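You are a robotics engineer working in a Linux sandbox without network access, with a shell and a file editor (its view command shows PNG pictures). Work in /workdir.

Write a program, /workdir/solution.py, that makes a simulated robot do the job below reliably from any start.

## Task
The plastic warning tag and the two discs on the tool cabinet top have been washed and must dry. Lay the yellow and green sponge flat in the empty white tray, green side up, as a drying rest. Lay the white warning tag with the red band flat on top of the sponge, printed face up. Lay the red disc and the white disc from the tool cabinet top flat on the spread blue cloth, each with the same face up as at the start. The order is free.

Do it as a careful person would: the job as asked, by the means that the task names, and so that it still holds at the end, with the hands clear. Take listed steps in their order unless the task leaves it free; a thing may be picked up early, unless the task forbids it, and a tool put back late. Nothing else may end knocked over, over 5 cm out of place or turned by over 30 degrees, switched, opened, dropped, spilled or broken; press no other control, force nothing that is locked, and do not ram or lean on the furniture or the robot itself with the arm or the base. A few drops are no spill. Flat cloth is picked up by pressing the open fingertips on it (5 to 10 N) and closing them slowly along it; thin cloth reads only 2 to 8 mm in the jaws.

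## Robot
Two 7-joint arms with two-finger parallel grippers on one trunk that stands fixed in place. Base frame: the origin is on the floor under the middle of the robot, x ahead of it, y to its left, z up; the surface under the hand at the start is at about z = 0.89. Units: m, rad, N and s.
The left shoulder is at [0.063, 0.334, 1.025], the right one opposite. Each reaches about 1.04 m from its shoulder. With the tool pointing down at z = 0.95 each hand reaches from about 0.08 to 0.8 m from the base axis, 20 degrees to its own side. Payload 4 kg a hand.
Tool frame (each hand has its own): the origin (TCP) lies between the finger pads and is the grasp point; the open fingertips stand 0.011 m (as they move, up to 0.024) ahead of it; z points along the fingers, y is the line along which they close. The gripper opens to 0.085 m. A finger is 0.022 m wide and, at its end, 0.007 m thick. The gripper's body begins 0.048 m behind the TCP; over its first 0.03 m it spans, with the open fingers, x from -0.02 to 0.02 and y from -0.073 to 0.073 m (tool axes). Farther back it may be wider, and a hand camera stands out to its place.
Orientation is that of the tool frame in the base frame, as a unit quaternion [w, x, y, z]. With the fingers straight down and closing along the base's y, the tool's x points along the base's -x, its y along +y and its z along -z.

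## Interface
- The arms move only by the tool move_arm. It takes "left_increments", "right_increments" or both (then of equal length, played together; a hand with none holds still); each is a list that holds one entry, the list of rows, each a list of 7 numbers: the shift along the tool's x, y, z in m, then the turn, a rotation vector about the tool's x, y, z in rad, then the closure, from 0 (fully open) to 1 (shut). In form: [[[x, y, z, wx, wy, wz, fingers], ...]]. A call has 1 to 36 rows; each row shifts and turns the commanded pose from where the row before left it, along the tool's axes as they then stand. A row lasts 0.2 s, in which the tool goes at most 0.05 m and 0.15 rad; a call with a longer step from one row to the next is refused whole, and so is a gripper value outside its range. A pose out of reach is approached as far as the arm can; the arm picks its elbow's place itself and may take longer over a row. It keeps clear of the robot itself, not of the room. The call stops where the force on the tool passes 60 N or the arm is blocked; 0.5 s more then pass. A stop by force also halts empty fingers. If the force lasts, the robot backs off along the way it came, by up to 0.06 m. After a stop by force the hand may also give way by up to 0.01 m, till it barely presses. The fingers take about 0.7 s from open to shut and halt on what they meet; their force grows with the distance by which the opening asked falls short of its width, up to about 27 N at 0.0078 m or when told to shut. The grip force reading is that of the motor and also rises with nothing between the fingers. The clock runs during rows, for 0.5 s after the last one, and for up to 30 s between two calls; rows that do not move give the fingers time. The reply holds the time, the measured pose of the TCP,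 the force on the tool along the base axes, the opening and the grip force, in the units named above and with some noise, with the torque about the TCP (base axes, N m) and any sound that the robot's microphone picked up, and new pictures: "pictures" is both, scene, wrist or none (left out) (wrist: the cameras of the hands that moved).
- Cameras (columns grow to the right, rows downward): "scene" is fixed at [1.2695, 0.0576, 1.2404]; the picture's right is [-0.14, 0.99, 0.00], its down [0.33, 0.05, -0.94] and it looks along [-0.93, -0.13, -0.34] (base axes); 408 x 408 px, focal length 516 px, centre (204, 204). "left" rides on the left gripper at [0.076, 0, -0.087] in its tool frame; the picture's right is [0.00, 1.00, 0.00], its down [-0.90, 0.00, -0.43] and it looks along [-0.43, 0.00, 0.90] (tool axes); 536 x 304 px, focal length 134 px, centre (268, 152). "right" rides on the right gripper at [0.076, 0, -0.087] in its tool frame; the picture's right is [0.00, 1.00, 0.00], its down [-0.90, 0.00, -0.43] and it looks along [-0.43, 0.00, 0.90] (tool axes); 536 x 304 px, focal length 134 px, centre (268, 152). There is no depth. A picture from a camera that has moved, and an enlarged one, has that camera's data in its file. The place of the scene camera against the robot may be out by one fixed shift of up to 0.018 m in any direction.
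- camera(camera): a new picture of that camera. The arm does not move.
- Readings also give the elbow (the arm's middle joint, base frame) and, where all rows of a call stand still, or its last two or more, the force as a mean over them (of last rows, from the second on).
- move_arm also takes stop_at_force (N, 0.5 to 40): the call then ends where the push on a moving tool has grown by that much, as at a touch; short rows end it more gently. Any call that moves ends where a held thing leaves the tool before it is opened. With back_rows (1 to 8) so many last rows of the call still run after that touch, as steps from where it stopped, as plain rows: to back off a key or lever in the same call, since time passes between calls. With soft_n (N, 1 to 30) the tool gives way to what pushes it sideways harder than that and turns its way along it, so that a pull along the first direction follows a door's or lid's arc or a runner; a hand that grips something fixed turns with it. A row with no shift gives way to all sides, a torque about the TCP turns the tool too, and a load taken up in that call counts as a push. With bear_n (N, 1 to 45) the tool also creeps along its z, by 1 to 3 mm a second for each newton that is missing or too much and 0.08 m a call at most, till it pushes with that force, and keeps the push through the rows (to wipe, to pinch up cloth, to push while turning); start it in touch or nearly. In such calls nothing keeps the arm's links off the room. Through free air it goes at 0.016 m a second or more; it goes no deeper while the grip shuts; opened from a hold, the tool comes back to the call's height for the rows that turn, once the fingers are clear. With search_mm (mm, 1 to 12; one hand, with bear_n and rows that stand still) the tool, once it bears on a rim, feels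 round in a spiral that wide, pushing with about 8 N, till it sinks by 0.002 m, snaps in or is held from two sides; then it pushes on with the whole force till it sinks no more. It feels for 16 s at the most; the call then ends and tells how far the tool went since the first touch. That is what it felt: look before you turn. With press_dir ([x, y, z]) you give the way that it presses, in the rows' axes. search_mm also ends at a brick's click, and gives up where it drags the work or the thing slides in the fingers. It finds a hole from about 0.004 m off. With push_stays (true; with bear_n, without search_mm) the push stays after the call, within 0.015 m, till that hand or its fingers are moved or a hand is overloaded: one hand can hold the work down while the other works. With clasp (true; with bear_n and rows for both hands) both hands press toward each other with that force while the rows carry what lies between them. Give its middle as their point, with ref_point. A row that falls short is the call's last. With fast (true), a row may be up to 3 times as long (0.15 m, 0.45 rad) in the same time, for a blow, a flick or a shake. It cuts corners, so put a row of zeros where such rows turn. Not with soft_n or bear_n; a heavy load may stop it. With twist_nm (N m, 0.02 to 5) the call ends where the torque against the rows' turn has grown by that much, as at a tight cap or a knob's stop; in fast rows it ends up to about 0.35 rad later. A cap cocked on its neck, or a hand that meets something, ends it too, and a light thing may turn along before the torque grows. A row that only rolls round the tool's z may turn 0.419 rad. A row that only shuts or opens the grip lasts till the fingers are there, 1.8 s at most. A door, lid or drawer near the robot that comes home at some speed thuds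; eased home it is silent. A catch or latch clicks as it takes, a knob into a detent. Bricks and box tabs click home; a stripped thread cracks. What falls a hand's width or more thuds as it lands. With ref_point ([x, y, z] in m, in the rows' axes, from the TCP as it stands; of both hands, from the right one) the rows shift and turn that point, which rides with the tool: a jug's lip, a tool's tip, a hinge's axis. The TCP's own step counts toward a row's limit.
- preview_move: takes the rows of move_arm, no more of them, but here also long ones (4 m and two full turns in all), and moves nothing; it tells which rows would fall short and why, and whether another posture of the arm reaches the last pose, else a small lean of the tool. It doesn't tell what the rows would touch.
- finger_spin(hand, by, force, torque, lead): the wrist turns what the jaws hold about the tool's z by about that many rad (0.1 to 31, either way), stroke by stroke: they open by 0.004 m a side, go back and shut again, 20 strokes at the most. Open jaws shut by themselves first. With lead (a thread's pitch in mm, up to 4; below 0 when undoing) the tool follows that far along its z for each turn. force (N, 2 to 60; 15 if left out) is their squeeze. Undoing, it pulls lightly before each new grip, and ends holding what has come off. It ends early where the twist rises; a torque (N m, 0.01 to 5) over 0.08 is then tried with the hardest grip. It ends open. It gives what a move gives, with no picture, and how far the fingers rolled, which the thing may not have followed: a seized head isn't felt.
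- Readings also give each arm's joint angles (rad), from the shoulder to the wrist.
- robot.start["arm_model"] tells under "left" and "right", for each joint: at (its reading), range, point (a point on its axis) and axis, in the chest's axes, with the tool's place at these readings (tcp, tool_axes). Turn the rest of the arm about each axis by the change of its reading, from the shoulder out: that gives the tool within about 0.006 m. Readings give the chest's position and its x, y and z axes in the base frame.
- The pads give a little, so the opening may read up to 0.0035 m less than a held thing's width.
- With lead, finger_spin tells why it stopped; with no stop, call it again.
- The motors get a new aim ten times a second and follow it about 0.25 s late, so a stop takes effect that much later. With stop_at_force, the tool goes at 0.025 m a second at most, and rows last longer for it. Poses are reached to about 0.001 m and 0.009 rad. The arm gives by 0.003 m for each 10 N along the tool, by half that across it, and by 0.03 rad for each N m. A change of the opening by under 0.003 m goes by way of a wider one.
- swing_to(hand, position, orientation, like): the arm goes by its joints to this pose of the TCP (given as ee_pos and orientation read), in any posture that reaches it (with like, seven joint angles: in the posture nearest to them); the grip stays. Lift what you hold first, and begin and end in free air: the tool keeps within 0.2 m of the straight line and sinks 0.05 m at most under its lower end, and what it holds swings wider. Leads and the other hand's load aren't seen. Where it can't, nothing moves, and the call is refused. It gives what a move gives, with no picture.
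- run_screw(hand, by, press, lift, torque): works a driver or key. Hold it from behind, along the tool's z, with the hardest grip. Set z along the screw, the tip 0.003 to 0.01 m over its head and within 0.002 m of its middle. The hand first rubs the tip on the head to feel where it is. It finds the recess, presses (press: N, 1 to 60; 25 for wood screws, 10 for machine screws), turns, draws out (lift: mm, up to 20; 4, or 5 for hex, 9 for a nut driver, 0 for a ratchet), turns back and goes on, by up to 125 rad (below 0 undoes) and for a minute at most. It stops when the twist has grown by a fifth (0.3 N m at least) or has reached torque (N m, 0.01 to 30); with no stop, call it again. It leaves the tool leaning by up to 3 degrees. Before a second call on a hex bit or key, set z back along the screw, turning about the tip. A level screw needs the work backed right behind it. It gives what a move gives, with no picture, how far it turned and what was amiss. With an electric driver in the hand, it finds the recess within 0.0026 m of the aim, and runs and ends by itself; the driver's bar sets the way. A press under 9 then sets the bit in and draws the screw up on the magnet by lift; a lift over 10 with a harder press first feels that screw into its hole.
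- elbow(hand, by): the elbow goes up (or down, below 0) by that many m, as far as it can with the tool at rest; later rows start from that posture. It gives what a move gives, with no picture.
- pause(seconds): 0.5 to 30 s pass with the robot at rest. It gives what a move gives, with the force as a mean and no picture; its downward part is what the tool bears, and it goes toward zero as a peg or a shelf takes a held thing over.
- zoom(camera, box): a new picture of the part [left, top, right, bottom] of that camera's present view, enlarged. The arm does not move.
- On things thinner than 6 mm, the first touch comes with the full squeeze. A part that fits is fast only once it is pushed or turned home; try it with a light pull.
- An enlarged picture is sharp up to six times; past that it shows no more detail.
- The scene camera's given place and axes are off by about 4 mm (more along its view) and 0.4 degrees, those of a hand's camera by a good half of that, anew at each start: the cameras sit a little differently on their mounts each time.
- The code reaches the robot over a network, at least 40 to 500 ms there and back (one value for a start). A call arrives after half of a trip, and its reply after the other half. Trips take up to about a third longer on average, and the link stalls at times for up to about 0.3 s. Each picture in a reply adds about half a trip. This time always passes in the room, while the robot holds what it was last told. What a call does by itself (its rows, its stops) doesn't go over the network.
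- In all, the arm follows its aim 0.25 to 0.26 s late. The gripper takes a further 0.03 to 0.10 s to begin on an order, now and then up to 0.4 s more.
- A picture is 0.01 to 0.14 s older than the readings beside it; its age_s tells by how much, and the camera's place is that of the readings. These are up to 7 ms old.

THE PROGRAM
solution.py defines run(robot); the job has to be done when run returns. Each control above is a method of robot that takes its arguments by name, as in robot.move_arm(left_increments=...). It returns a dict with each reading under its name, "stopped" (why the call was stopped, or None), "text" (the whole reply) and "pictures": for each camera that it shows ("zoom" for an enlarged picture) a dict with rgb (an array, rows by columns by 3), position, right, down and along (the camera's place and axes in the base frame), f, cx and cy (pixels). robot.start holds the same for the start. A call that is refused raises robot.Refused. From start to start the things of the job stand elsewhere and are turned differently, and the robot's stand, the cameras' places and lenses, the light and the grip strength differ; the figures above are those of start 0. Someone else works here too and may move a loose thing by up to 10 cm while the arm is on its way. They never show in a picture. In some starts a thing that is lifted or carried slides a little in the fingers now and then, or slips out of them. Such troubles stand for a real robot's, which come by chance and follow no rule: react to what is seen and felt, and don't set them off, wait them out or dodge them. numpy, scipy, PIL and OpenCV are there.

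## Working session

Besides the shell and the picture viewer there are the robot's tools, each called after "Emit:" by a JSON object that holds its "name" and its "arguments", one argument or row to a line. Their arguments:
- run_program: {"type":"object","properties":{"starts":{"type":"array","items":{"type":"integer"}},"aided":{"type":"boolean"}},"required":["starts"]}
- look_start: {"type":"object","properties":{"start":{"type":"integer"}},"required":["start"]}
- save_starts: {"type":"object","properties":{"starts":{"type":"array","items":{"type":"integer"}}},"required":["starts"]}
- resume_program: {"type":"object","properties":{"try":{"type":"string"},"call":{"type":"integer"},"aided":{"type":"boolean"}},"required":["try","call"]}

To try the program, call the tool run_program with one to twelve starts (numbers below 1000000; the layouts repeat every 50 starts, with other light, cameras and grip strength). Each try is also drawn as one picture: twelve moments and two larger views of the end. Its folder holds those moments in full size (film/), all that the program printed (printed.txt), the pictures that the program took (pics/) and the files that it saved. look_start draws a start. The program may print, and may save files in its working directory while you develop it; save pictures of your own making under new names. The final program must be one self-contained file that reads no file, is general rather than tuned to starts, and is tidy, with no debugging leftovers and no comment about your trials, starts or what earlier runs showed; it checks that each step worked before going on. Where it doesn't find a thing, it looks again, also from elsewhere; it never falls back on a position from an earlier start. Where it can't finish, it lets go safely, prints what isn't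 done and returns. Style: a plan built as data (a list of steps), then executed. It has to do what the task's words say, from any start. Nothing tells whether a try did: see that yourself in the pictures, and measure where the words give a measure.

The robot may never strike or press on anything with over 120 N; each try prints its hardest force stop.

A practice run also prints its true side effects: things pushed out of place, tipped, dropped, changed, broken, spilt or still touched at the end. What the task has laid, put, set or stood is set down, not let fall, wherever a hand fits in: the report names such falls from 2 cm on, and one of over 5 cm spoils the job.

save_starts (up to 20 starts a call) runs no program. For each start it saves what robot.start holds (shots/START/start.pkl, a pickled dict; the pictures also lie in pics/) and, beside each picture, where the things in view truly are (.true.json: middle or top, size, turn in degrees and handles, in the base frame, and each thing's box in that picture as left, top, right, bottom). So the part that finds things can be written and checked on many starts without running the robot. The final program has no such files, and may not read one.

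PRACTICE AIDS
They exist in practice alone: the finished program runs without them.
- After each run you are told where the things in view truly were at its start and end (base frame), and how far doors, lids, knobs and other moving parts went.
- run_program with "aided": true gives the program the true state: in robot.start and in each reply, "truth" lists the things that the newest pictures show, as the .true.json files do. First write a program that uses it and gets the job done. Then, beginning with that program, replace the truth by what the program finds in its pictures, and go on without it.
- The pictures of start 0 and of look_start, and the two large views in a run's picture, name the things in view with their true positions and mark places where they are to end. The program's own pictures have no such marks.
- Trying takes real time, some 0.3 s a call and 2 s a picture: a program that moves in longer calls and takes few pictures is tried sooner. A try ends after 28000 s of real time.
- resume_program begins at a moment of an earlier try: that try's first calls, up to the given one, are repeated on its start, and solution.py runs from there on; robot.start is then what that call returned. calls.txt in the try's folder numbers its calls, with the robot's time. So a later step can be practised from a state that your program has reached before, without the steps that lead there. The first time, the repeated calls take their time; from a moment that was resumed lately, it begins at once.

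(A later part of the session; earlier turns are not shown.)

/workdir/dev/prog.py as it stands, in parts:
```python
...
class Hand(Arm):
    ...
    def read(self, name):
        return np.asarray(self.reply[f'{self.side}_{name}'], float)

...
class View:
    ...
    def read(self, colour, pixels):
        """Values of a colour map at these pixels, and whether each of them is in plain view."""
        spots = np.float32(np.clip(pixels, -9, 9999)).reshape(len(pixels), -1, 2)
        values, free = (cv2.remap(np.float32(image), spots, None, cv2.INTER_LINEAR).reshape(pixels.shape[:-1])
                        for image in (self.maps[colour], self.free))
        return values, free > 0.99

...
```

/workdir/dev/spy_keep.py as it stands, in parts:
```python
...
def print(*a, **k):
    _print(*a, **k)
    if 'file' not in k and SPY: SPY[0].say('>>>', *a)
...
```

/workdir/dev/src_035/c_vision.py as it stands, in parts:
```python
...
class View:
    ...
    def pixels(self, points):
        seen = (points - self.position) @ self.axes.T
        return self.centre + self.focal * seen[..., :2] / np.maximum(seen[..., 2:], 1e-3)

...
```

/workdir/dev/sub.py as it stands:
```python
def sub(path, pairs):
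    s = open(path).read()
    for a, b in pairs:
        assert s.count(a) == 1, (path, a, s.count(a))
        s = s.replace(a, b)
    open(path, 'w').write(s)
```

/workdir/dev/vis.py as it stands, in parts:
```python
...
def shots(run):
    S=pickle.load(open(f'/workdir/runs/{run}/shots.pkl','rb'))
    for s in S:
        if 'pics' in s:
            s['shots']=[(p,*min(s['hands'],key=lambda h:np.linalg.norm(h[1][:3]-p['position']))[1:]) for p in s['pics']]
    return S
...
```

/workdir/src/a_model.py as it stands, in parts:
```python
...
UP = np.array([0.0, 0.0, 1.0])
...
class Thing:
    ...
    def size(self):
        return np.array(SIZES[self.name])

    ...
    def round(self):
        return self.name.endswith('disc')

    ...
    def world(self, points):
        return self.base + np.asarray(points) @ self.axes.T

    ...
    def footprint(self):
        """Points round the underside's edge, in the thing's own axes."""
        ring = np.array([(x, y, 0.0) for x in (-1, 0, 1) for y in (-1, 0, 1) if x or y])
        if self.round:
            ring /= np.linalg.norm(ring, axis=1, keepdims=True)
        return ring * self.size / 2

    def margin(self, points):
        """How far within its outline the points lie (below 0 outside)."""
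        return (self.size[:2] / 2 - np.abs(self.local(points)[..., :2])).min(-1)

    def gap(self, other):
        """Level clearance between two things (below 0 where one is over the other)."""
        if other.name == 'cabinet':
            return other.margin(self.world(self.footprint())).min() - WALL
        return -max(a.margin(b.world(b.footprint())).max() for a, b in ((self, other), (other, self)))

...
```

View /workdir/runs/040_start4036/film.png

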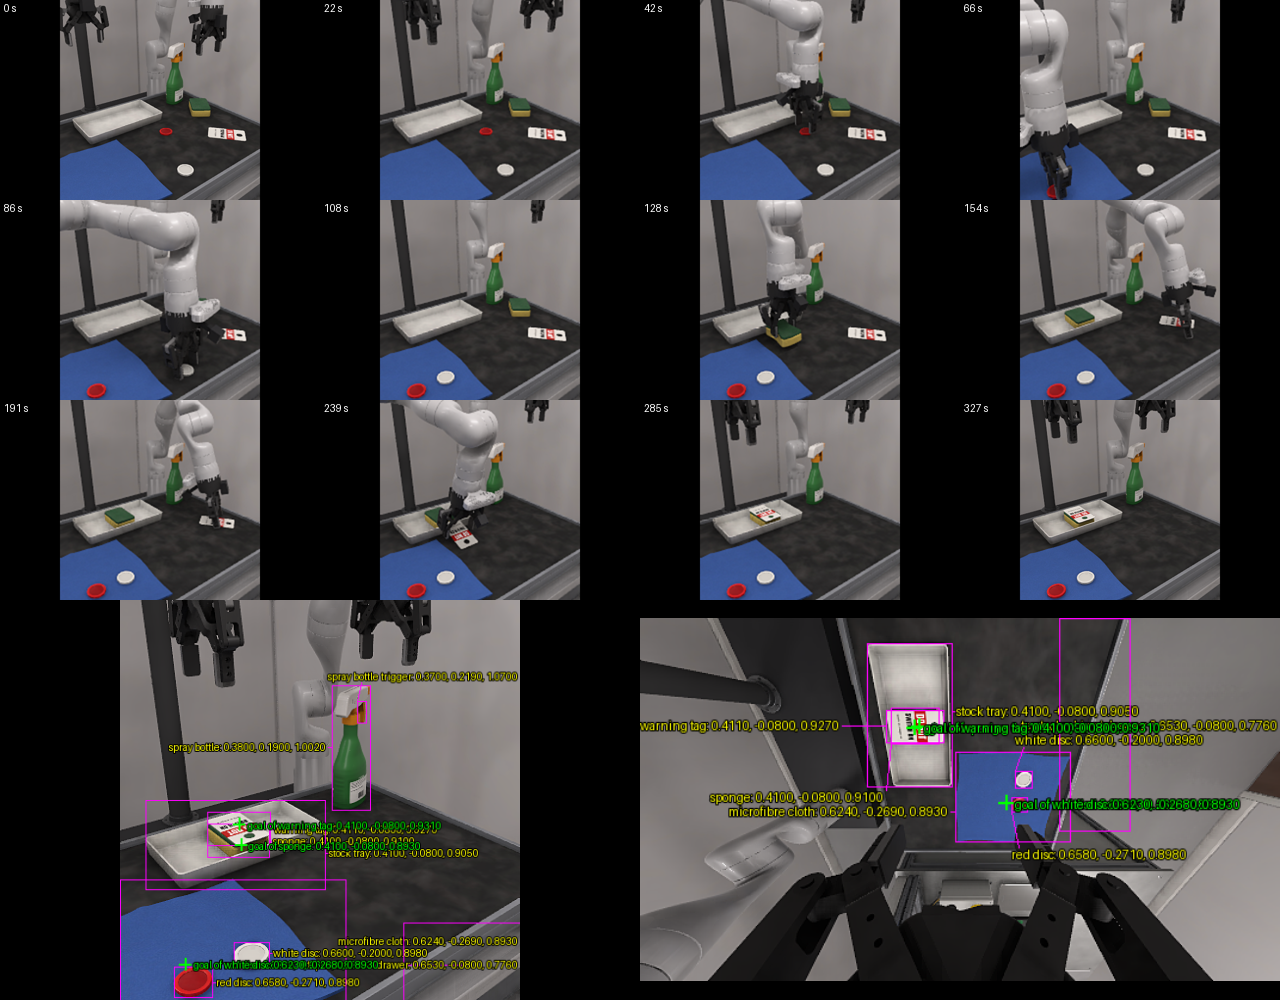

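```bash
cd /workdir; python3 - <<'E'
exec(open('/workdir/dev/vis.py').read())
S=shots('040_start4036')
for k in range(26,36):
    T=S[k]['truth']; K=S[k]['known']
    print(k,S[k]['n'],*[f"{n}: T{(np.array(T[n][0])*1e3).round()}{np.degrees(T[n][1]):.0f} K{(np.array(K[n][0])*1e3).round() if n in K else None}" for n in ('sponge','tag','tray')])
ims=[]
for k in (27,28,30,32,33,34):
    p=S[k]['shots'][0][0]; im=p['rgb']
    if im.ndim<3: im=cv2.imdecode(im,1)
    ims.append(im[:,:,::-1])
cv2.imwrite('dev/v4036.png',np.vstack([np.hstack(ims[i:i+2]) for i in (0,2,4)]))
E
```

```text
26 121 sponge: T[412. -79. 894.]0 K[413. -79. 893.] tag: T[554. -79. 911.]0 K[553. -79. 905.] tray: T[410. -80. 890.]90 K[412. -80. 890.]
27 124 sponge: T[412. -79. 894.]0 K[413. -79. 893.] tag: T[418. -80. 943.]0 K[550. -79. 905.] tray: T[410. -80. 890.]90 K[412. -80. 890.]
28 132 sponge: T[413. -59. 894.]4 K[411. -79. 893.] tag: T[416. -61. 926.]3 K[411. -79. 925.] tray: T[410. -80. 890.]90 K[410. -80. 890.]
29 136 sponge: T[413. -59. 894.]4 K[411. -79. 893.] tag: T[416. -61. 926.]3 K[415. -61. 925.] tray: T[410. -80. 890.]90 K[410. -80. 890.]
30 139 sponge: T[413. -59. 894.]4 K[411. -79. 893.] tag: T[416. -61. 926.]3 K[415. -61. 925.] tray: T[410. -80. 890.]90 K[410. -80. 890.]
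31 141 sponge: T[413. -59. 894.]4 K[411. -79. 893.] tag: T[416. -61. 926.]3 K[415. -61. 925.] tray: T[410. -80. 890.]90 K[410. -80. 890.]
32 148 sponge: T[410. -80. 905.]2 K[411. -79. 893.] tag: T[412. -79. 939.]0 K[415. -61. 925.] tray: T[410. -80. 890.]90 K[410. -80. 890.]
33 149 sponge: T[410. -80. 905.]1 K[411. -79. 893.] tag: T[412. -79. 939.]0 K[412. -81. 938.] tray: T[410. -80. 890.]90 K[410. -80. 890.]
34 157 sponge: T[410. -80. 894.]1 K[411. -79. 893.] tag: T[411. -80. 926.]0 K[412. -78. 925.] tray: T[410. -80. 890.]90 K[410. -80. 890.]
35 161 sponge: T[410. -80. 894.]1 K[412. -79. 893.] tag: T[411. -80. 926.]0 K[411. -80. 925.] tray: T[410. -80. 890.]90 K[411. -80. 890.]
```

View /workdir/dev/v4036.png

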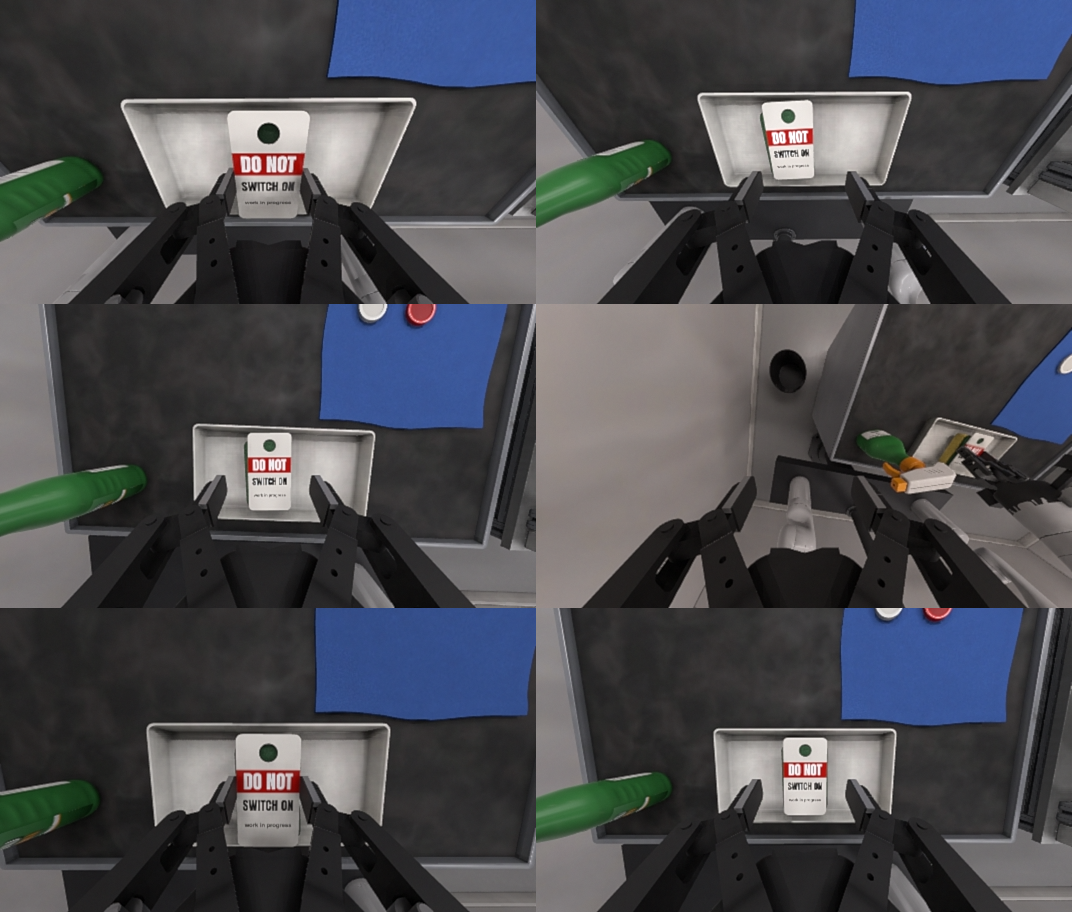

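```bash
cd /workdir; cat src/c_vision.py
```

```text
# ---------------------------------------------------------------- seeing

@dataclass(frozen=True)
class Patch:
    """A part of a thing's upper face that stands out from its surroundings in one colour."""
    colour: str
    size: tuple
    high: float             # height of the face
    low: float              # height down to which the sides have the same colour
    shift: float = 0.0      # of its middle, along the thing
    round: bool = False
    slack: float = 0.001    # by how much the true outline may differ

    @cached_property
    def outline(self):
        """Points along the edge, leaving out the corners, and their outward normals."""
        half = np.array([*self.size, 0]) / 2
        if self.round:
            normals = heading(np.arange(0, 2 * np.pi, np.pi / 14))[0]
            points = normals * half
        else:
            points, normals = [], []
            for normal, along in zip(*heading(np.arange(4) * np.pi / 2)):
                reach = np.abs(along) @ half
                count = max(3, round(40 * reach / half.sum()))
                points += [normal * half + gone * along for gone in np.linspace(-1, 1, count) * (reach - 0.008)]
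                normals += [normal] * count
        return np.array(points) + [self.shift, 0, self.high], np.array(normals)

    def likeness(self, plan, yaw, cell):
        """For each cell of a level colour map, the mean over the patch laid there less that of a band around it."""
        band = 3 * cell
        count = int((np.hypot(*self.size) / 2 + self.shift + band) / cell) + 1
        local = turned(level_grid(np.arange(-count, count + 1) * cell, np.arange(-count, count + 1) * cell, 0), -yaw)
        offsets = np.abs(local[..., :2] - [self.shift, 0])
        beyond = (np.linalg.norm(offsets, axis=-1) - self.size[0] / 2 if self.round
                  else (offsets - np.array(self.size) / 2).max(-1))
        inside, around = (-2 * band < beyond) & (beyond < 0), (0 <= beyond) & (beyond < band)
        weights = np.float32(inside / inside.sum() - around / around.sum())
        return cv2.filter2D(plan, -1, weights, borderType=cv2.BORDER_CONSTANT)


# In the order of looking: the tray first, for what lies in it, and the tag before the sponge that it may cover.
LOOKS = {
    'cabinet': [Patch('dark', (0.698, 0.481), 0.01, 0.01, slack=0.003)],
    'tray': [Patch('light', (0.26, 0.14), 0.03, 0.03, slack=0.003)],
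    'tag': [Patch('red', (0.023, 0.061), 0.0015, 0.0015, shift=0.011),
            Patch('light', (0.111, 0.061), 0.0015, 0.0015),
            Patch('dark', (0.017, 0.017), 0.0015, 0.0015, shift=0.038, round=True)],
    'sponge': [Patch('green', (0.094, 0.064), 0.032, 0.025, slack=0.002)],
    'red disc': [Patch('red', (0.04, 0.04), 0.005, 0.001, round=True)],
    'white disc': [Patch('light', (0.04, 0.04), 0.005, 0.005, round=True)],
    'cloth': [Patch('blue', (0.26, 0.26), 0.003, 0.003, slack=0.008)],
}
EDGE_CONTRAST = 0.2
LEAST_SHOWN, WELL_SHOWN = 0.35, 0.6
LEAST_SUPPORT, SURE_SUPPORT = 0.6, 0.85
# The support that a thing needs where it is not expected: plain shapes are easily mimicked.
CONVINCING = {'cabinet': 0.6, 'tray': 0.78, 'tag': 0.65, 'sponge': 0.85, 'red disc': 0.88, 'white disc': 0.88,
              'cloth': 0.75}
# How far a fit may move x, y, z, the yaw and the two slopes.
LEVEL = (0.05, 0.05, 1e-5, 0.5, 1e-5, 1e-5)
LOOSE = (0.05, 0.05, 0.02, 0.5, 0.5, 0.5)
GRIPPED = (0.02, 0.02, 1e-5, 1e-5, 1e-5, 1e-5)
NEAR, FAR_ERROR = 0.25, 0.02    # from farther off than that, a place may be out by this much
WORK_AREA = np.array([[0.2, -0.5], [1.0, 0.5]])     # corners of the stretch in front of the robot that is searched


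def ring(length, width, z):
    return heading(np.arange(8) * np.pi / 4)[0] * [length / 2, width / 2, 0] + z * UP


BOTTLE_LOOKS = [
    ('green', np.vstack([ring(0.078, 0.048, 0.075), ring(0.078, 0.048, 0.095), ring(0.03, 0.026, 0.14)])),
    ('orange', np.vstack([ring(0.026, 0.026, 0.17), ring(0.004, 0.008, 0.175) + [0.038, 0, 0]])),
    ('light', np.array([(x, y, 0.222) for x in (-0.028, 0.0, 0.028) for y in (-0.009, 0.009)])),
    ('orange', ring(0.004, 0.01, 0.217) + [0.053, 0, 0]),
]


def level_grid(xs, ys, z):
    return np.stack(np.broadcast_arrays(xs[:, None], ys, z), -1)


def finger_hulls(opening):
    """Corner points, in the tool's axes, of the parts of the gripper that its own camera sees."""
    tip, half = tip_ahead(opening), opening / 2
    pad = [(0.012, half - 0.001, tip + 0.001), (0.012, half + 0.009, tip + 0.001),
           (0.012, half - 0.001, tip - 0.04), (0.012, half + 0.014, tip - 0.04)]
    links = [(0.015, half - 0.001, tip - 0.04), (0.015, half + 0.03, tip - 0.043),
             (0.02, 0.005, -0.062), (0.02, 0.075, -0.07)]
    palm = [(0.03, 0.0, -0.09), (0.03, 0.05, -0.09), (0.016, 0.0, -0.046), (0.016, 0.03, -0.046)]
    return [np.array([(front * x, side * y, z) for x, y, z in part for front in (-1, 1)])
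            for part in (pad, links, palm) for side in (-1, 1)]


class View:
    """A hand camera's picture as colour maps, in which a thing of that colour reads about 1."""

    def __init__(self, picture, pose, opening):
        self.position = np.asarray(picture['position'], float)
        self.axes = np.array([picture['right'], picture['down'], picture['along']], float)
        self.focal, self.centre = picture['f'], np.array([picture['cx'], picture['cy']]) - 0.5
        rgb = cv2.GaussianBlur(np.float32(picture['rgb']) / 255, (0, 0), 0.7)
        self.free = np.ones(rgb.shape[:2], np.float32)
        for hull in finger_hulls(opening):
            self.hide(pose[:3] + hull @ tool_axes(pose).T)
        shown = rgb[self.free > 0]
        grey = shown[(np.ptp(shown, axis=1) < 0.3 * shown.max(1)) & (shown.max(1) < 0.95)].mean(0)
        red, green, blue = np.moveaxis(rgb * grey.mean() / grey, -1, 0)
        darkest, white = np.percentile(shown.min(1), [10, 99.5])
        light = (np.minimum(red, np.minimum(green, blue)) - darkest) / (white - darkest)
        self.maps = {
            'light': light / 0.7,
            'dark': 1 - light / 0.35,
            'red': (red - green - np.abs(green - blue)) / (0.35 * white),
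            'green': (green - np.maximum(red, blue)) / (0.12 * white),
            'blue': (blue - np.maximum(red, green)) / (0.25 * white),
            'orange': np.minimum(red - green, green - blue) / (0.2 * white),
        }

    def pixels(self, points):
        seen = (points - self.position) @ self.axes.T
        return self.centre + self.focal * seen[..., :2] / np.maximum(seen[..., 2:], 1e-3)

    def hide(self, points):
        cv2.fillConvexPoly(self.free, cv2.convexHull(np.int32(np.round(self.pixels(points)))), 0)

    def hide_behind(self, thing, margin):
        corners = np.array([(x, y, z) for x in (-1, 1) for y in (-1, 1) for z in (-1, 1)])
        for part in thing.parts():
            points = thing.world(part[:3] + corners * (part[3:] + margin))
            if np.all((points - self.position) @ self.axes[2] > 0.01):
                self.hide(points)

    def read(self, colour, pixels):
        """Values of a colour map at these pixels, and whether each of them is in plain view."""
        spots = np.float32(np.clip(pixels, -9, 9999)).reshape(len(pixels), -1, 2)
        values, free = (cv2.remap(np.float32(image), spots, None, cv2.INTER_LINEAR).reshape(pixels.shape[:-1])
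                        for image in (self.maps[colour], self.free))
        return values, free > 0.99

    def steep(self, points):
        """Whether the points are seen from high enough above to be measured."""
        rays = self.position - points
        return rays[..., 2] > 0.4 * np.linalg.norm(rays, axis=-1)


def edges(view, thing, patch, reach):
    """Looks for the patch's edge across its outline, as far as reach.

    Returns the outline's points in view, their normals in the picture, how many pixels farther
    out the edge lies, the contrast there, and the pixels by which an edge may be off.
    """
    points, normals = patch.outline
    facing = np.sum((view.position - thing.world(points)) * (normals @ thing.axes.T), axis=1) > 0
    points = points - np.outer(facing, (patch.high - patch.low) * UP)
    pixels = view.pixels(thing.world(points))
    outward, tangent = (view.pixels(thing.world(points + 1e-3 * way)) - pixels
                        for way in (normals, np.cross(UP, normals)))
    tangent /= np.linalg.norm(tangent, axis=1, keepdims=True) + 1e-9
    outward -= np.sum(outward * tangent, axis=1, keepdims=True) * tangent
    scale = np.linalg.norm(outward, axis=1) + 1e-9
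    outward /= scale[:, None]
    scale *= 1e3
    spread = np.linspace(-1, 1, 21)
    steps = np.maximum(2.5, (reach + patch.slack) * scale)[:, None] * spread
    (inner, inner_free), (outer, outer_free) = (
        view.read(patch.colour, pixels[:, None] + (steps + side)[..., None] * outward[:, None]) for side in (-1.5, 1.5))
    free = inner_free & outer_free
    drop = np.where(free, inner - outer, 0)
    best = np.argmax(drop * np.exp(-spread ** 2), axis=1)[:, None]
    contrast, peak = np.take_along_axis(drop, best, 1), np.take_along_axis(steps, best, 1)
    weights = np.maximum(drop - 0.6 * contrast, 0) * (np.abs(steps - peak) < 2.5) + 1e-9 * (steps == peak)
    offsets = np.sum(weights * steps, axis=1) / weights.sum(1)
    shown = free[:, 7:14].all(1) & view.steep(thing.world(points))
    return points[shown], outward[shown], offsets[shown], contrast[shown, 0], 1 + patch.slack * scale[shown]


def fit(views, thing, freedom, grounded=False):
    """Moves the thing until its outlines lie on the pictures' edges; grounded keeps its lower end on the top."""
    def posed(values):
        return Thing(thing.name, values[:3], values[3], tuple(values[4:]))

    start = np.array([*thing.base, thing.yaw, *thing.slope])
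    values, stiffness = start.copy(), np.diag(1 / np.array(freedom))
    for reach in (0.014, 0.01, 0.007, 0.005, 0.003, 0.003):
        now, nudged = posed(values), [posed(values + nudge) for nudge in 1e-4 * np.eye(6)]
        rows, wanted = [stiffness], [stiffness @ (start - values)]
        if grounded:
            foot = min(now.footprint(), key=lambda point: now.world(point)[2])
            rows.append([[(other.world(foot) - now.world(foot))[2] * 1e4 / 3e-4 for other in nudged]])
            wanted.append([(TOP + TRAY_FLOOR / 2 - now.world(foot)[2]) / 3e-4])
        for view in views:
            for patch in LOOKS[thing.name]:
                points, normals, offsets, contrasts, slack = edges(view, now, patch, reach)
                pixels = view.pixels(now.world(points))
                moves = np.array([view.pixels(other.world(points)) - pixels for other in nudged])
                weights = np.clip(contrasts / EDGE_CONTRAST - 0.5, 0, 1) / np.hypot(slack, offsets * 0.003 / reach)
                rows.append(np.sum(moves * normals, axis=2).T * 1e4 * weights[:, None])
                wanted.append(offsets * weights)
        values += np.linalg.lstsq(np.vstack(rows), np.concatenate(wanted), rcond=None)[0]
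    return posed(values)


def support(views, thing):
    """The share of the thing's outline that is in view, and the share of that which lies on an edge.

    The cameras do not quite agree, so each picture may shift by a pixel or two.
    """
    patches, hits = LOOKS[thing.name], []
    for view in views:
        found = [edges(view, thing, patch, 0.003 if len(views) == 1 else 0.008) for patch in patches]
        _, normals, offsets, contrasts, _ = map(np.concatenate, zip(*found))
        normals = normals * (contrasts > EDGE_CONTRAST)[:, None]
        shift = np.clip(np.linalg.solve(normals.T @ normals + np.eye(2), offsets @ normals), -2, 2) * (len(views) > 1)
        hits.append([(np.abs(offsets - normals @ shift) < slack) & (contrasts > EDGE_CONTRAST)
                     for _, normals, offsets, contrasts, slack in found])
    hits = [np.concatenate(each) for each in zip(*hits)]
    shares = [each.mean() if len(each) else 0.0 for each in hits]
    return len(hits[0]) / len(patches[0].outline[0]), (shares[0] + np.mean(shares)) / 2


def sightings(views, name, level, cabinet):
    """Rough places where the pictures, laid on a level plane, look most like the thing."""
    cell = 0.004 if SIZES[name][0] < 0.2 else 0.007
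    corners = cabinet.world(cabinet.footprint()) if cabinet and name != 'cabinet' else WORK_AREA
    low, high = corners.min(0) - 0.03, corners.max(0) + 0.03
    grid = level_grid(np.arange(low[0], high[0], cell), np.arange(low[1], high[1], cell), level + LOOKS[name][0].high)
    plans = {}
    for colour in {patch.colour for patch in LOOKS[name]}:
        total, weight = 0, 1e-6
        for view in views:
            values, free = view.read(colour, view.pixels(grid))
            sharpness = (free & view.steep(grid)) / np.sum((grid - view.position) ** 2, axis=-1)
            total, weight = total + np.clip(values, 0, 1) * sharpness, weight + sharpness
        plans[colour] = np.float32(total / weight)
    period = {'tag': 2 * np.pi, 'cloth': np.pi / 2}.get(name, np.pi)
    yaws = [0.0] if name.endswith('disc') else np.arange(0, period, np.pi / (60 if name == 'cabinet' else 18))
    scores = np.array([sum(patch.likeness(plans[patch.colour], yaw, cell) for patch in LOOKS[name]) for yaw in yaws])
    best = scores.max(0)
    for _ in range(4):
        spot = np.unravel_index(best.argmax(), best.shape)
        if best[spot] < 0.1:
            return
        yield Thing(name, np.array([*grid[spot][:2], level]), yaws[scores[:, spot[0], spot[1]].argmax()])
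        best[np.linalg.norm(grid - grid[spot], axis=-1) < 0.03] = 0


def find_bottle(views):
    """The spray bottle, by its green body, orange collar and nozzle and white head, if two views show it."""
    def matches(looks, bases, yaw):
        scores = np.zeros((len(views), len(bases)))
        for score, view in zip(scores, views):
            for colour, points in looks:
                values, free = view.read(colour, view.pixels(bases[:, None] + turned(points, yaw)))
                score += np.mean(np.where(free, np.clip(values, 0, 1), 0.2), axis=1) / len(looks)
        return scores

    axis = [(colour, points[:8].mean(0, keepdims=True)) for colour, points in BOTTLE_LOOKS[:3]]
    bases = level_grid(*(np.arange(low, high, 0.006) for low, high in WORK_AREA.T), TOP).reshape(-1, 3)
    rough = bases[matches(axis, bases, 0.0).sum(0).argmax()]
    bases = rough + level_grid(np.arange(-0.03, 0.03, 0.002), np.arange(-0.03, 0.03, 0.002), 0.0).reshape(-1, 3)
    yaws = np.arange(0, 2 * np.pi, np.pi / 24)
    scores = np.array([matches(BOTTLE_LOOKS, bases, yaw) for yaw in yaws])
    turn, spot = np.unravel_index(scores.sum(1).argmax(), (len(yaws), len(bases)))
    second, best = np.sort(scores[turn, :, spot])[-2:]
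    return Thing('bottle', bases[spot], yaws[turn]) if best > 0.6 and second > 0.3 else None


def lying(thing, known):
    """The thing laid level on whatever is under its middle."""
    bearers = [known[name] for name in BEARERS.get(thing.name, ()) if name in known]
    height = max([TOP] + [bearer.surface for bearer in bearers if bearer.margin(thing.base) > 0])
    return Thing(thing.name, np.array([*thing.base[:2], height]), thing.yaw)


def through_wall(thing, known):
    """Whether the tag or sponge, lying low, would be partly in the tray and partly outside."""
    if thing.name not in ('tag', 'sponge') or 'tray' not in known or thing.base[2] > TOP + 0.006:
        return False
    margins = known['tray'].margin(thing.world(thing.footprint()))
    return margins.min() < -0.002 and margins.max() > WALL + 0.002


def propped_fits(views, guess, known):
    """Fits for a thing that lies aslant: a disc on the cloth's edge, the tag or sponge on something raised."""
    if guess.round:
        if 'cloth' in known and abs(known['cloth'].margin(guess.base)) < CLOTH_BORDER:
            yield fit(views, guess, LOOSE)
    elif guess.name in ('tag', 'sponge'):
        props = [other for name, other in known.items() if name not in (guess.name, 'cloth', 'bottle')]
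        for slope in dict.fromkeys([guess.slope, (0.4, 0), (-0.4, 0), (0, 0)]):
            # The sponge's outline tells its tilt badly, but it cannot lie aslant without an end down.
            grounded = guess.name == 'sponge' and np.hypot(*slope) > 0.1
            thing = fit(views, replace(guess, slope=slope), LOOSE, grounded)
            if (thing.tilt < (0.9 if grounded or guess.name == 'tag' else 0.2) and -0.005 < thing.base[2] - TOP < 0.045
                    and any(thing.gap(other) < 0.005 for other in props)):
                yield thing


def locate(views, guess, known):
    """Support and pose of the best fit near the guess: lying level or, if that fits badly, propped up."""
    def rated(thing, doubt=0.0):
        shown, share = support(views, thing)
        expected = thing.name in known and thing.moved_from(known[thing.name]) < FAR_ERROR
        believed = shown > LEAST_SHOWN if expected else shown > WELL_SHOWN and share > CONVINCING[thing.name]
        return believed * (share - doubt - 0.2 * through_wall(thing, known)), thing

    fits = [rated(fit(views, lying(fit(views, guess, LEVEL), known), LEVEL))]
    if fits[0][0] < SURE_SUPPORT:
        for thing in propped_fits(views, guess, known):
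            fits += [rated(fit(views, lying(thing, known), LEVEL)), rated(thing, 0.1)]
    return max(fits, key=lambda rating: rating[0])


def search(views, name, known):
    """The thing as the views show it, or None. It is looked for where it last was, then all over the top."""
    def guesses():
        if name in known:
            yield known[name]
        for rise in {'tag': (0.0, 0.035, 0.018), 'sponge': (0.0, 0.018)}.get(name, (0.0,)):
            yield from sightings(views, name, TOP + rise, known.get('cabinet'))

    def possible(thing):
        on_top = 'cabinet' not in known or known['cabinet'].margin(thing.base) > 0
        return name == 'cabinet' or on_top and ('bottle' not in known or thing.gap(known['bottle']) > -0.015)

    best, most = None, LEAST_SUPPORT
    for guess in guesses():
        share, thing = locate(views, guess, known)
        if share > most and possible(thing):
            best, most = thing, share + 0.05
        if most > SURE_SUPPORT:
            break
    return best


def sponge_under(tag, found, known):
    """A tag that lies level at the sponge's height has the sponge under it, whether that was found or is hidden."""
    if tag.tilt > 0.1 or abs(tag.base[2] - TOP - TRAY_FLOOR - SIZES['sponge'][2]) > 0.008:
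        return found
    for sponge in (found, known.get('sponge')):
        if sponge and sponge.tilt < 0.1 and sponge.gap(tag) < 0 and (sponge is found or sponge.margin(tag.base) > 0):
            return sponge
    return lying(Thing('sponge', tag.base, tag.yaw), known)


def find_things(views, known, held=None):
    """Brings the known things up to date and returns the names of those that the views show.

    One view only follows known things; several show the whole top.
    """
    def note(thing):
        seen.add(thing.name)
        before = known.get(thing.name)
        near = min(np.linalg.norm(view.position - thing.base) for view in views) < NEAR
        if near or not before or thing.moved_from(before) > FAR_ERROR:
            if before and thing.name == 'tray':
                known.update({name: other.riding(before, thing) for name, other in known.items()
                              if name in ('tag', 'sponge') and before.margin(other.base) > 0})
            known[thing.name] = thing

    def hide(thing, margin=0.002):
        for view in views:
            view.hide_behind(thing, margin)

    seen, whole = set(), len(views) > 1
    if whole and (bottle := find_bottle(views)):
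        note(bottle)
    if 'bottle' in known:
        hide(known['bottle'], 0.012)
    if held:
        found = fit(views, held, GRIPPED)
        shown, share = support(views, found)
        if shown > LEAST_SHOWN and share > LEAST_SUPPORT:
            held = found
            seen.add(held.name)
        hide(held)
    for name in LOOKS:
        if held and name == held.name:
            known[name] = held
        elif whole or name in known and name != 'cabinet' and support(views, known[name])[0] > LEAST_SHOWN:
            found = search(views, name, known)
            if name == 'sponge' and 'tag' in seen and not held:
                found = sponge_under(known['tag'], found, known)
            if found:
                note(found)
                if name in ('tag', 'sponge'):
                    hide(found)
        if name == 'sponge' and 'tray' in known:
            hide(known['tray'])
    return seen
```

```bash
cd /workdir; cat dev/replay.py; python3 - <<'E'
exec(open('dev/sub.py').read())
sub('src/c_vision.py',[('''def sponge_under(tag, found, known):
''','''def gone(views, sponge):
    """Whether the views show no green where the sponge's top should be in sight."""
    points = sponge.world(0.8 * sponge.footprint() + sponge.size[2] * UP)
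    values, free = map(np.concatenate, zip(*(view.read('green', view.pixels(points)) for view in views)))
    return free.sum() > 1 and values[free].mean() < 0.3


def sponge_under(views, tag, found, known):
'''),
('''    for sponge in (found, known.get('sponge')):
        if sponge and sponge.tilt < 0.1 and sponge.gap(tag) < 0 and (sponge is found or sponge.margin(tag.base) > 0):
            return sponge
''','''    if found and found.tilt < 0.1 and found.gap(tag) < 0:
        return found
    last = known.get('sponge')
    if last and last.tilt < 0.1 and last.margin(tag.base) > 0 and not gone(views, last):
        return last
'''),
("sponge_under(known['tag'], found, known)","sponge_under(views, known['tag'], found, known)")])
E
grep -n "\bgone\b" src/*.py
```

```text
# replays the saved looks of a run through the present vision code and lists large errors
exec(open('/workdir/dev/vis.py').read())
for r in sorted(glob.glob('/workdir/runs/'+sys.argv[1])):
    S=shots(r.split('/')[-1]); out=[]; known={}; last={}; t0=time.time()
    for k,s in enumerate(S):
        V=views(s); T=truth(s); h=held(s)
        for n,t in things(s['known']).items():
            if k and n in S[k-1]['known'] and S[k-1]['held'] and S[k-1]['held'][0][0]==n and not h: known[n]=t
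        for n in set(known)-set(s['known']): known.pop(n)
        seen=find_things(V,known,h)
        for n in seen:
            if n in T and last.get(n) is not known[n]:
                e=(known[n].base-T[n].base)*1e3; a=np.degrees(wrap(known[n].yaw-T[n].yaw,{'cloth':np.pi/2,'tag':2*np.pi,'bottle':2*np.pi}.get(n,np.pi)))*(not known[n].round)
                if n=='sponge' and known[n].tilt: e=(known[n].world([0,0,.016])-T[n].base-.016*UP)*1e3
                if np.linalg.norm(e)>(12 if n in('bottle','cabinet','cloth') else 8) or abs(a)>8 or abs(known[n].tilt-T[n].tilt)>.1 and T[n].tilt<3 and n!='sponge': out.append(f"#{k}{'H' if h and h.name==n else ''}{n[:3]}{e.round().astype(int)}{a:.0f}t{np.degrees(known[n].tilt):.0f}/{np.degrees(T[n].tilt):.0f}")
        last=dict(known)
        if len(V)>1 and set(LOOKS)-seen: out.append(f'#{k}x{len(V)}miss{set(LOOKS)-seen}')
        if h and h.name not in seen: out.append(f'#{k}unseen-{h.name[:3]}')
    print(r.split('/')[-1],len(S),f'{time.time()-t0:.0f}s',*out,flush=True)
src/a_model.py:156:        """How far its edge has gone; the height counts little, as a picture tells it badly."""
src/c_vision.py:28:                points += [normal * half + gone * along for gone in np.linspace(-1, 1, count) * (reach - 0.008)]
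src/c_vision.py:341:def gone(views, sponge):
src/c_vision.py:355:    if last and last.tilt < 0.1 and last.margin(tag.base) > 0 and not gone(views, last):
src/d_job.py:218:                track = [replace(thing, base=thing.base + gone * way) for gone in np.linspace(0, length + 0.01, 9)]
```

```bash
cd /workdir; sed -i 's/^def gone(views, sponge):/def vacated(views, sponge):/; s/not gone(views, last)/not vacated(views, last)/' src/c_vision.py; dev/build.sh final; head -30 dev/vis.py; nproc; (for s in 4036 4039 4037 4003 4009 4014 4020 4027 4032 4038 4011 4017; do echo "040_start$s"; done) | timeout 560 xargs -P 4 -n 1 python3 dev/replay.py
```

```text
import sys,pickle,glob,time
exec(open('/workdir/src/a_model.py').read()+open('/workdir/src/b_arm.py').read()+open('/workdir/src/c_vision.py').read())
np.set_printoptions(precision=3,suppress=True,linewidth=200)
def shots(run):
    S=pickle.load(open(f'/workdir/runs/{run}/shots.pkl','rb'))
    for s in S:
        if 'pics' in s:
            s['shots']=[(p,*min(s['hands'],key=lambda h:np.linalg.norm(h[1][:3]-p['position']))[1:]) for p in s['pics']]
    return S
def views(s):
    out=[]
    for p,q,o in s['shots']:
        if p['rgb'].ndim<3: p=dict(p,rgb=cv2.imdecode(p['rgb'],1))
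        v=View(p,q,o); v.rgb=p['rgb']; out.append(v)
    return out
def things(d): return {n:Thing(n,np.array(b),y,tuple(sl)) for n,(b,y,sl) in d.items()}
def held(s): return Thing(*s['held'][0]) if s['held'] else None
def truth(s):
    T=things(s['truth'])
    if 'bottle' in T:
        b=T['bottle'].base; T['cabinet']=Thing('cabinet',np.array([b[0]+.16,b[1]-.27,TOP]) if b[0]<.6 else np.array([b[0]-.16,b[1]+.27,TOP]),np.pi/2)
    return T
def draw(v,things,sc=1,col=(255,255,0)):
    im=cv2.resize(v.rgb,None,fx=sc,fy=sc,interpolation=cv2.INTER_CUBIC)
    for c in cv2.findContours(np.uint8(v.free<.5),cv2.RETR_LIST,cv2.CHAIN_APPROX_NONE)[0]: cv2.polylines(im,[np.int32((c+.5)*sc)],True,(255,0,255))
    for t in things:
        for p in LOOKS.get(t.name,[]):
            pts,n,o,c,sl=edges(v,t,p,.003)
            for q,oo,cc,ss in zip(v.pixels(t.world(pts)),o,c,sl): cv2.circle(im,tuple(np.int32((q+.5)*sc)),1,(0,255,0) if abs(oo)<ss and cc>EDGE_CONTRAST else (255,128,0),-1)
    return im
2
040_start4037 29 37s
040_start4039 27 59s #2bot[ 10 -10   0]2t0/0 #14tag[-5 -6  0]-0t0/0 #14whi[-5  8 -1]-0t0/0 #14unseen-spo #15unseen-spo #21red[ 2 11 -1]0t0/0 #22unseen-tag #23whi[-6  9 -1]-0t0/0
040_start4003 22 60s #1bot[12 -8  0]-5t0/0 #17unseen-tag
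040_start4036 36 68s #1bot[ 6 -4  0]10t0/0 #12Hspo[ 0 -9 -2]-0t0/0 #20unseen-tag #25unseen-tag
040_start4009 24 29s
040_start4020 23 29s #12Hspo[ -1 -11  -3]-0t0/0 #18unseen-tag
040_start4014 22 32s #12whi[ 5 -6 -1]-0t0/0 #12unseen-spo #13unseen-spo #17unseen-tag #18whi[ 5 -7 -1]-0t0/0
040_start4032 24 30s #19unseen-tag
040_start4027 26 30s #15Hspo[ 2 -9 -1]-0t0/0 #21unseen-tag
040_start4038 23 25s
040_start4011 23 24s
040_start4017 23 43s #1bot[ 4 -8  0]10t0/0 #18unseen-tag
```

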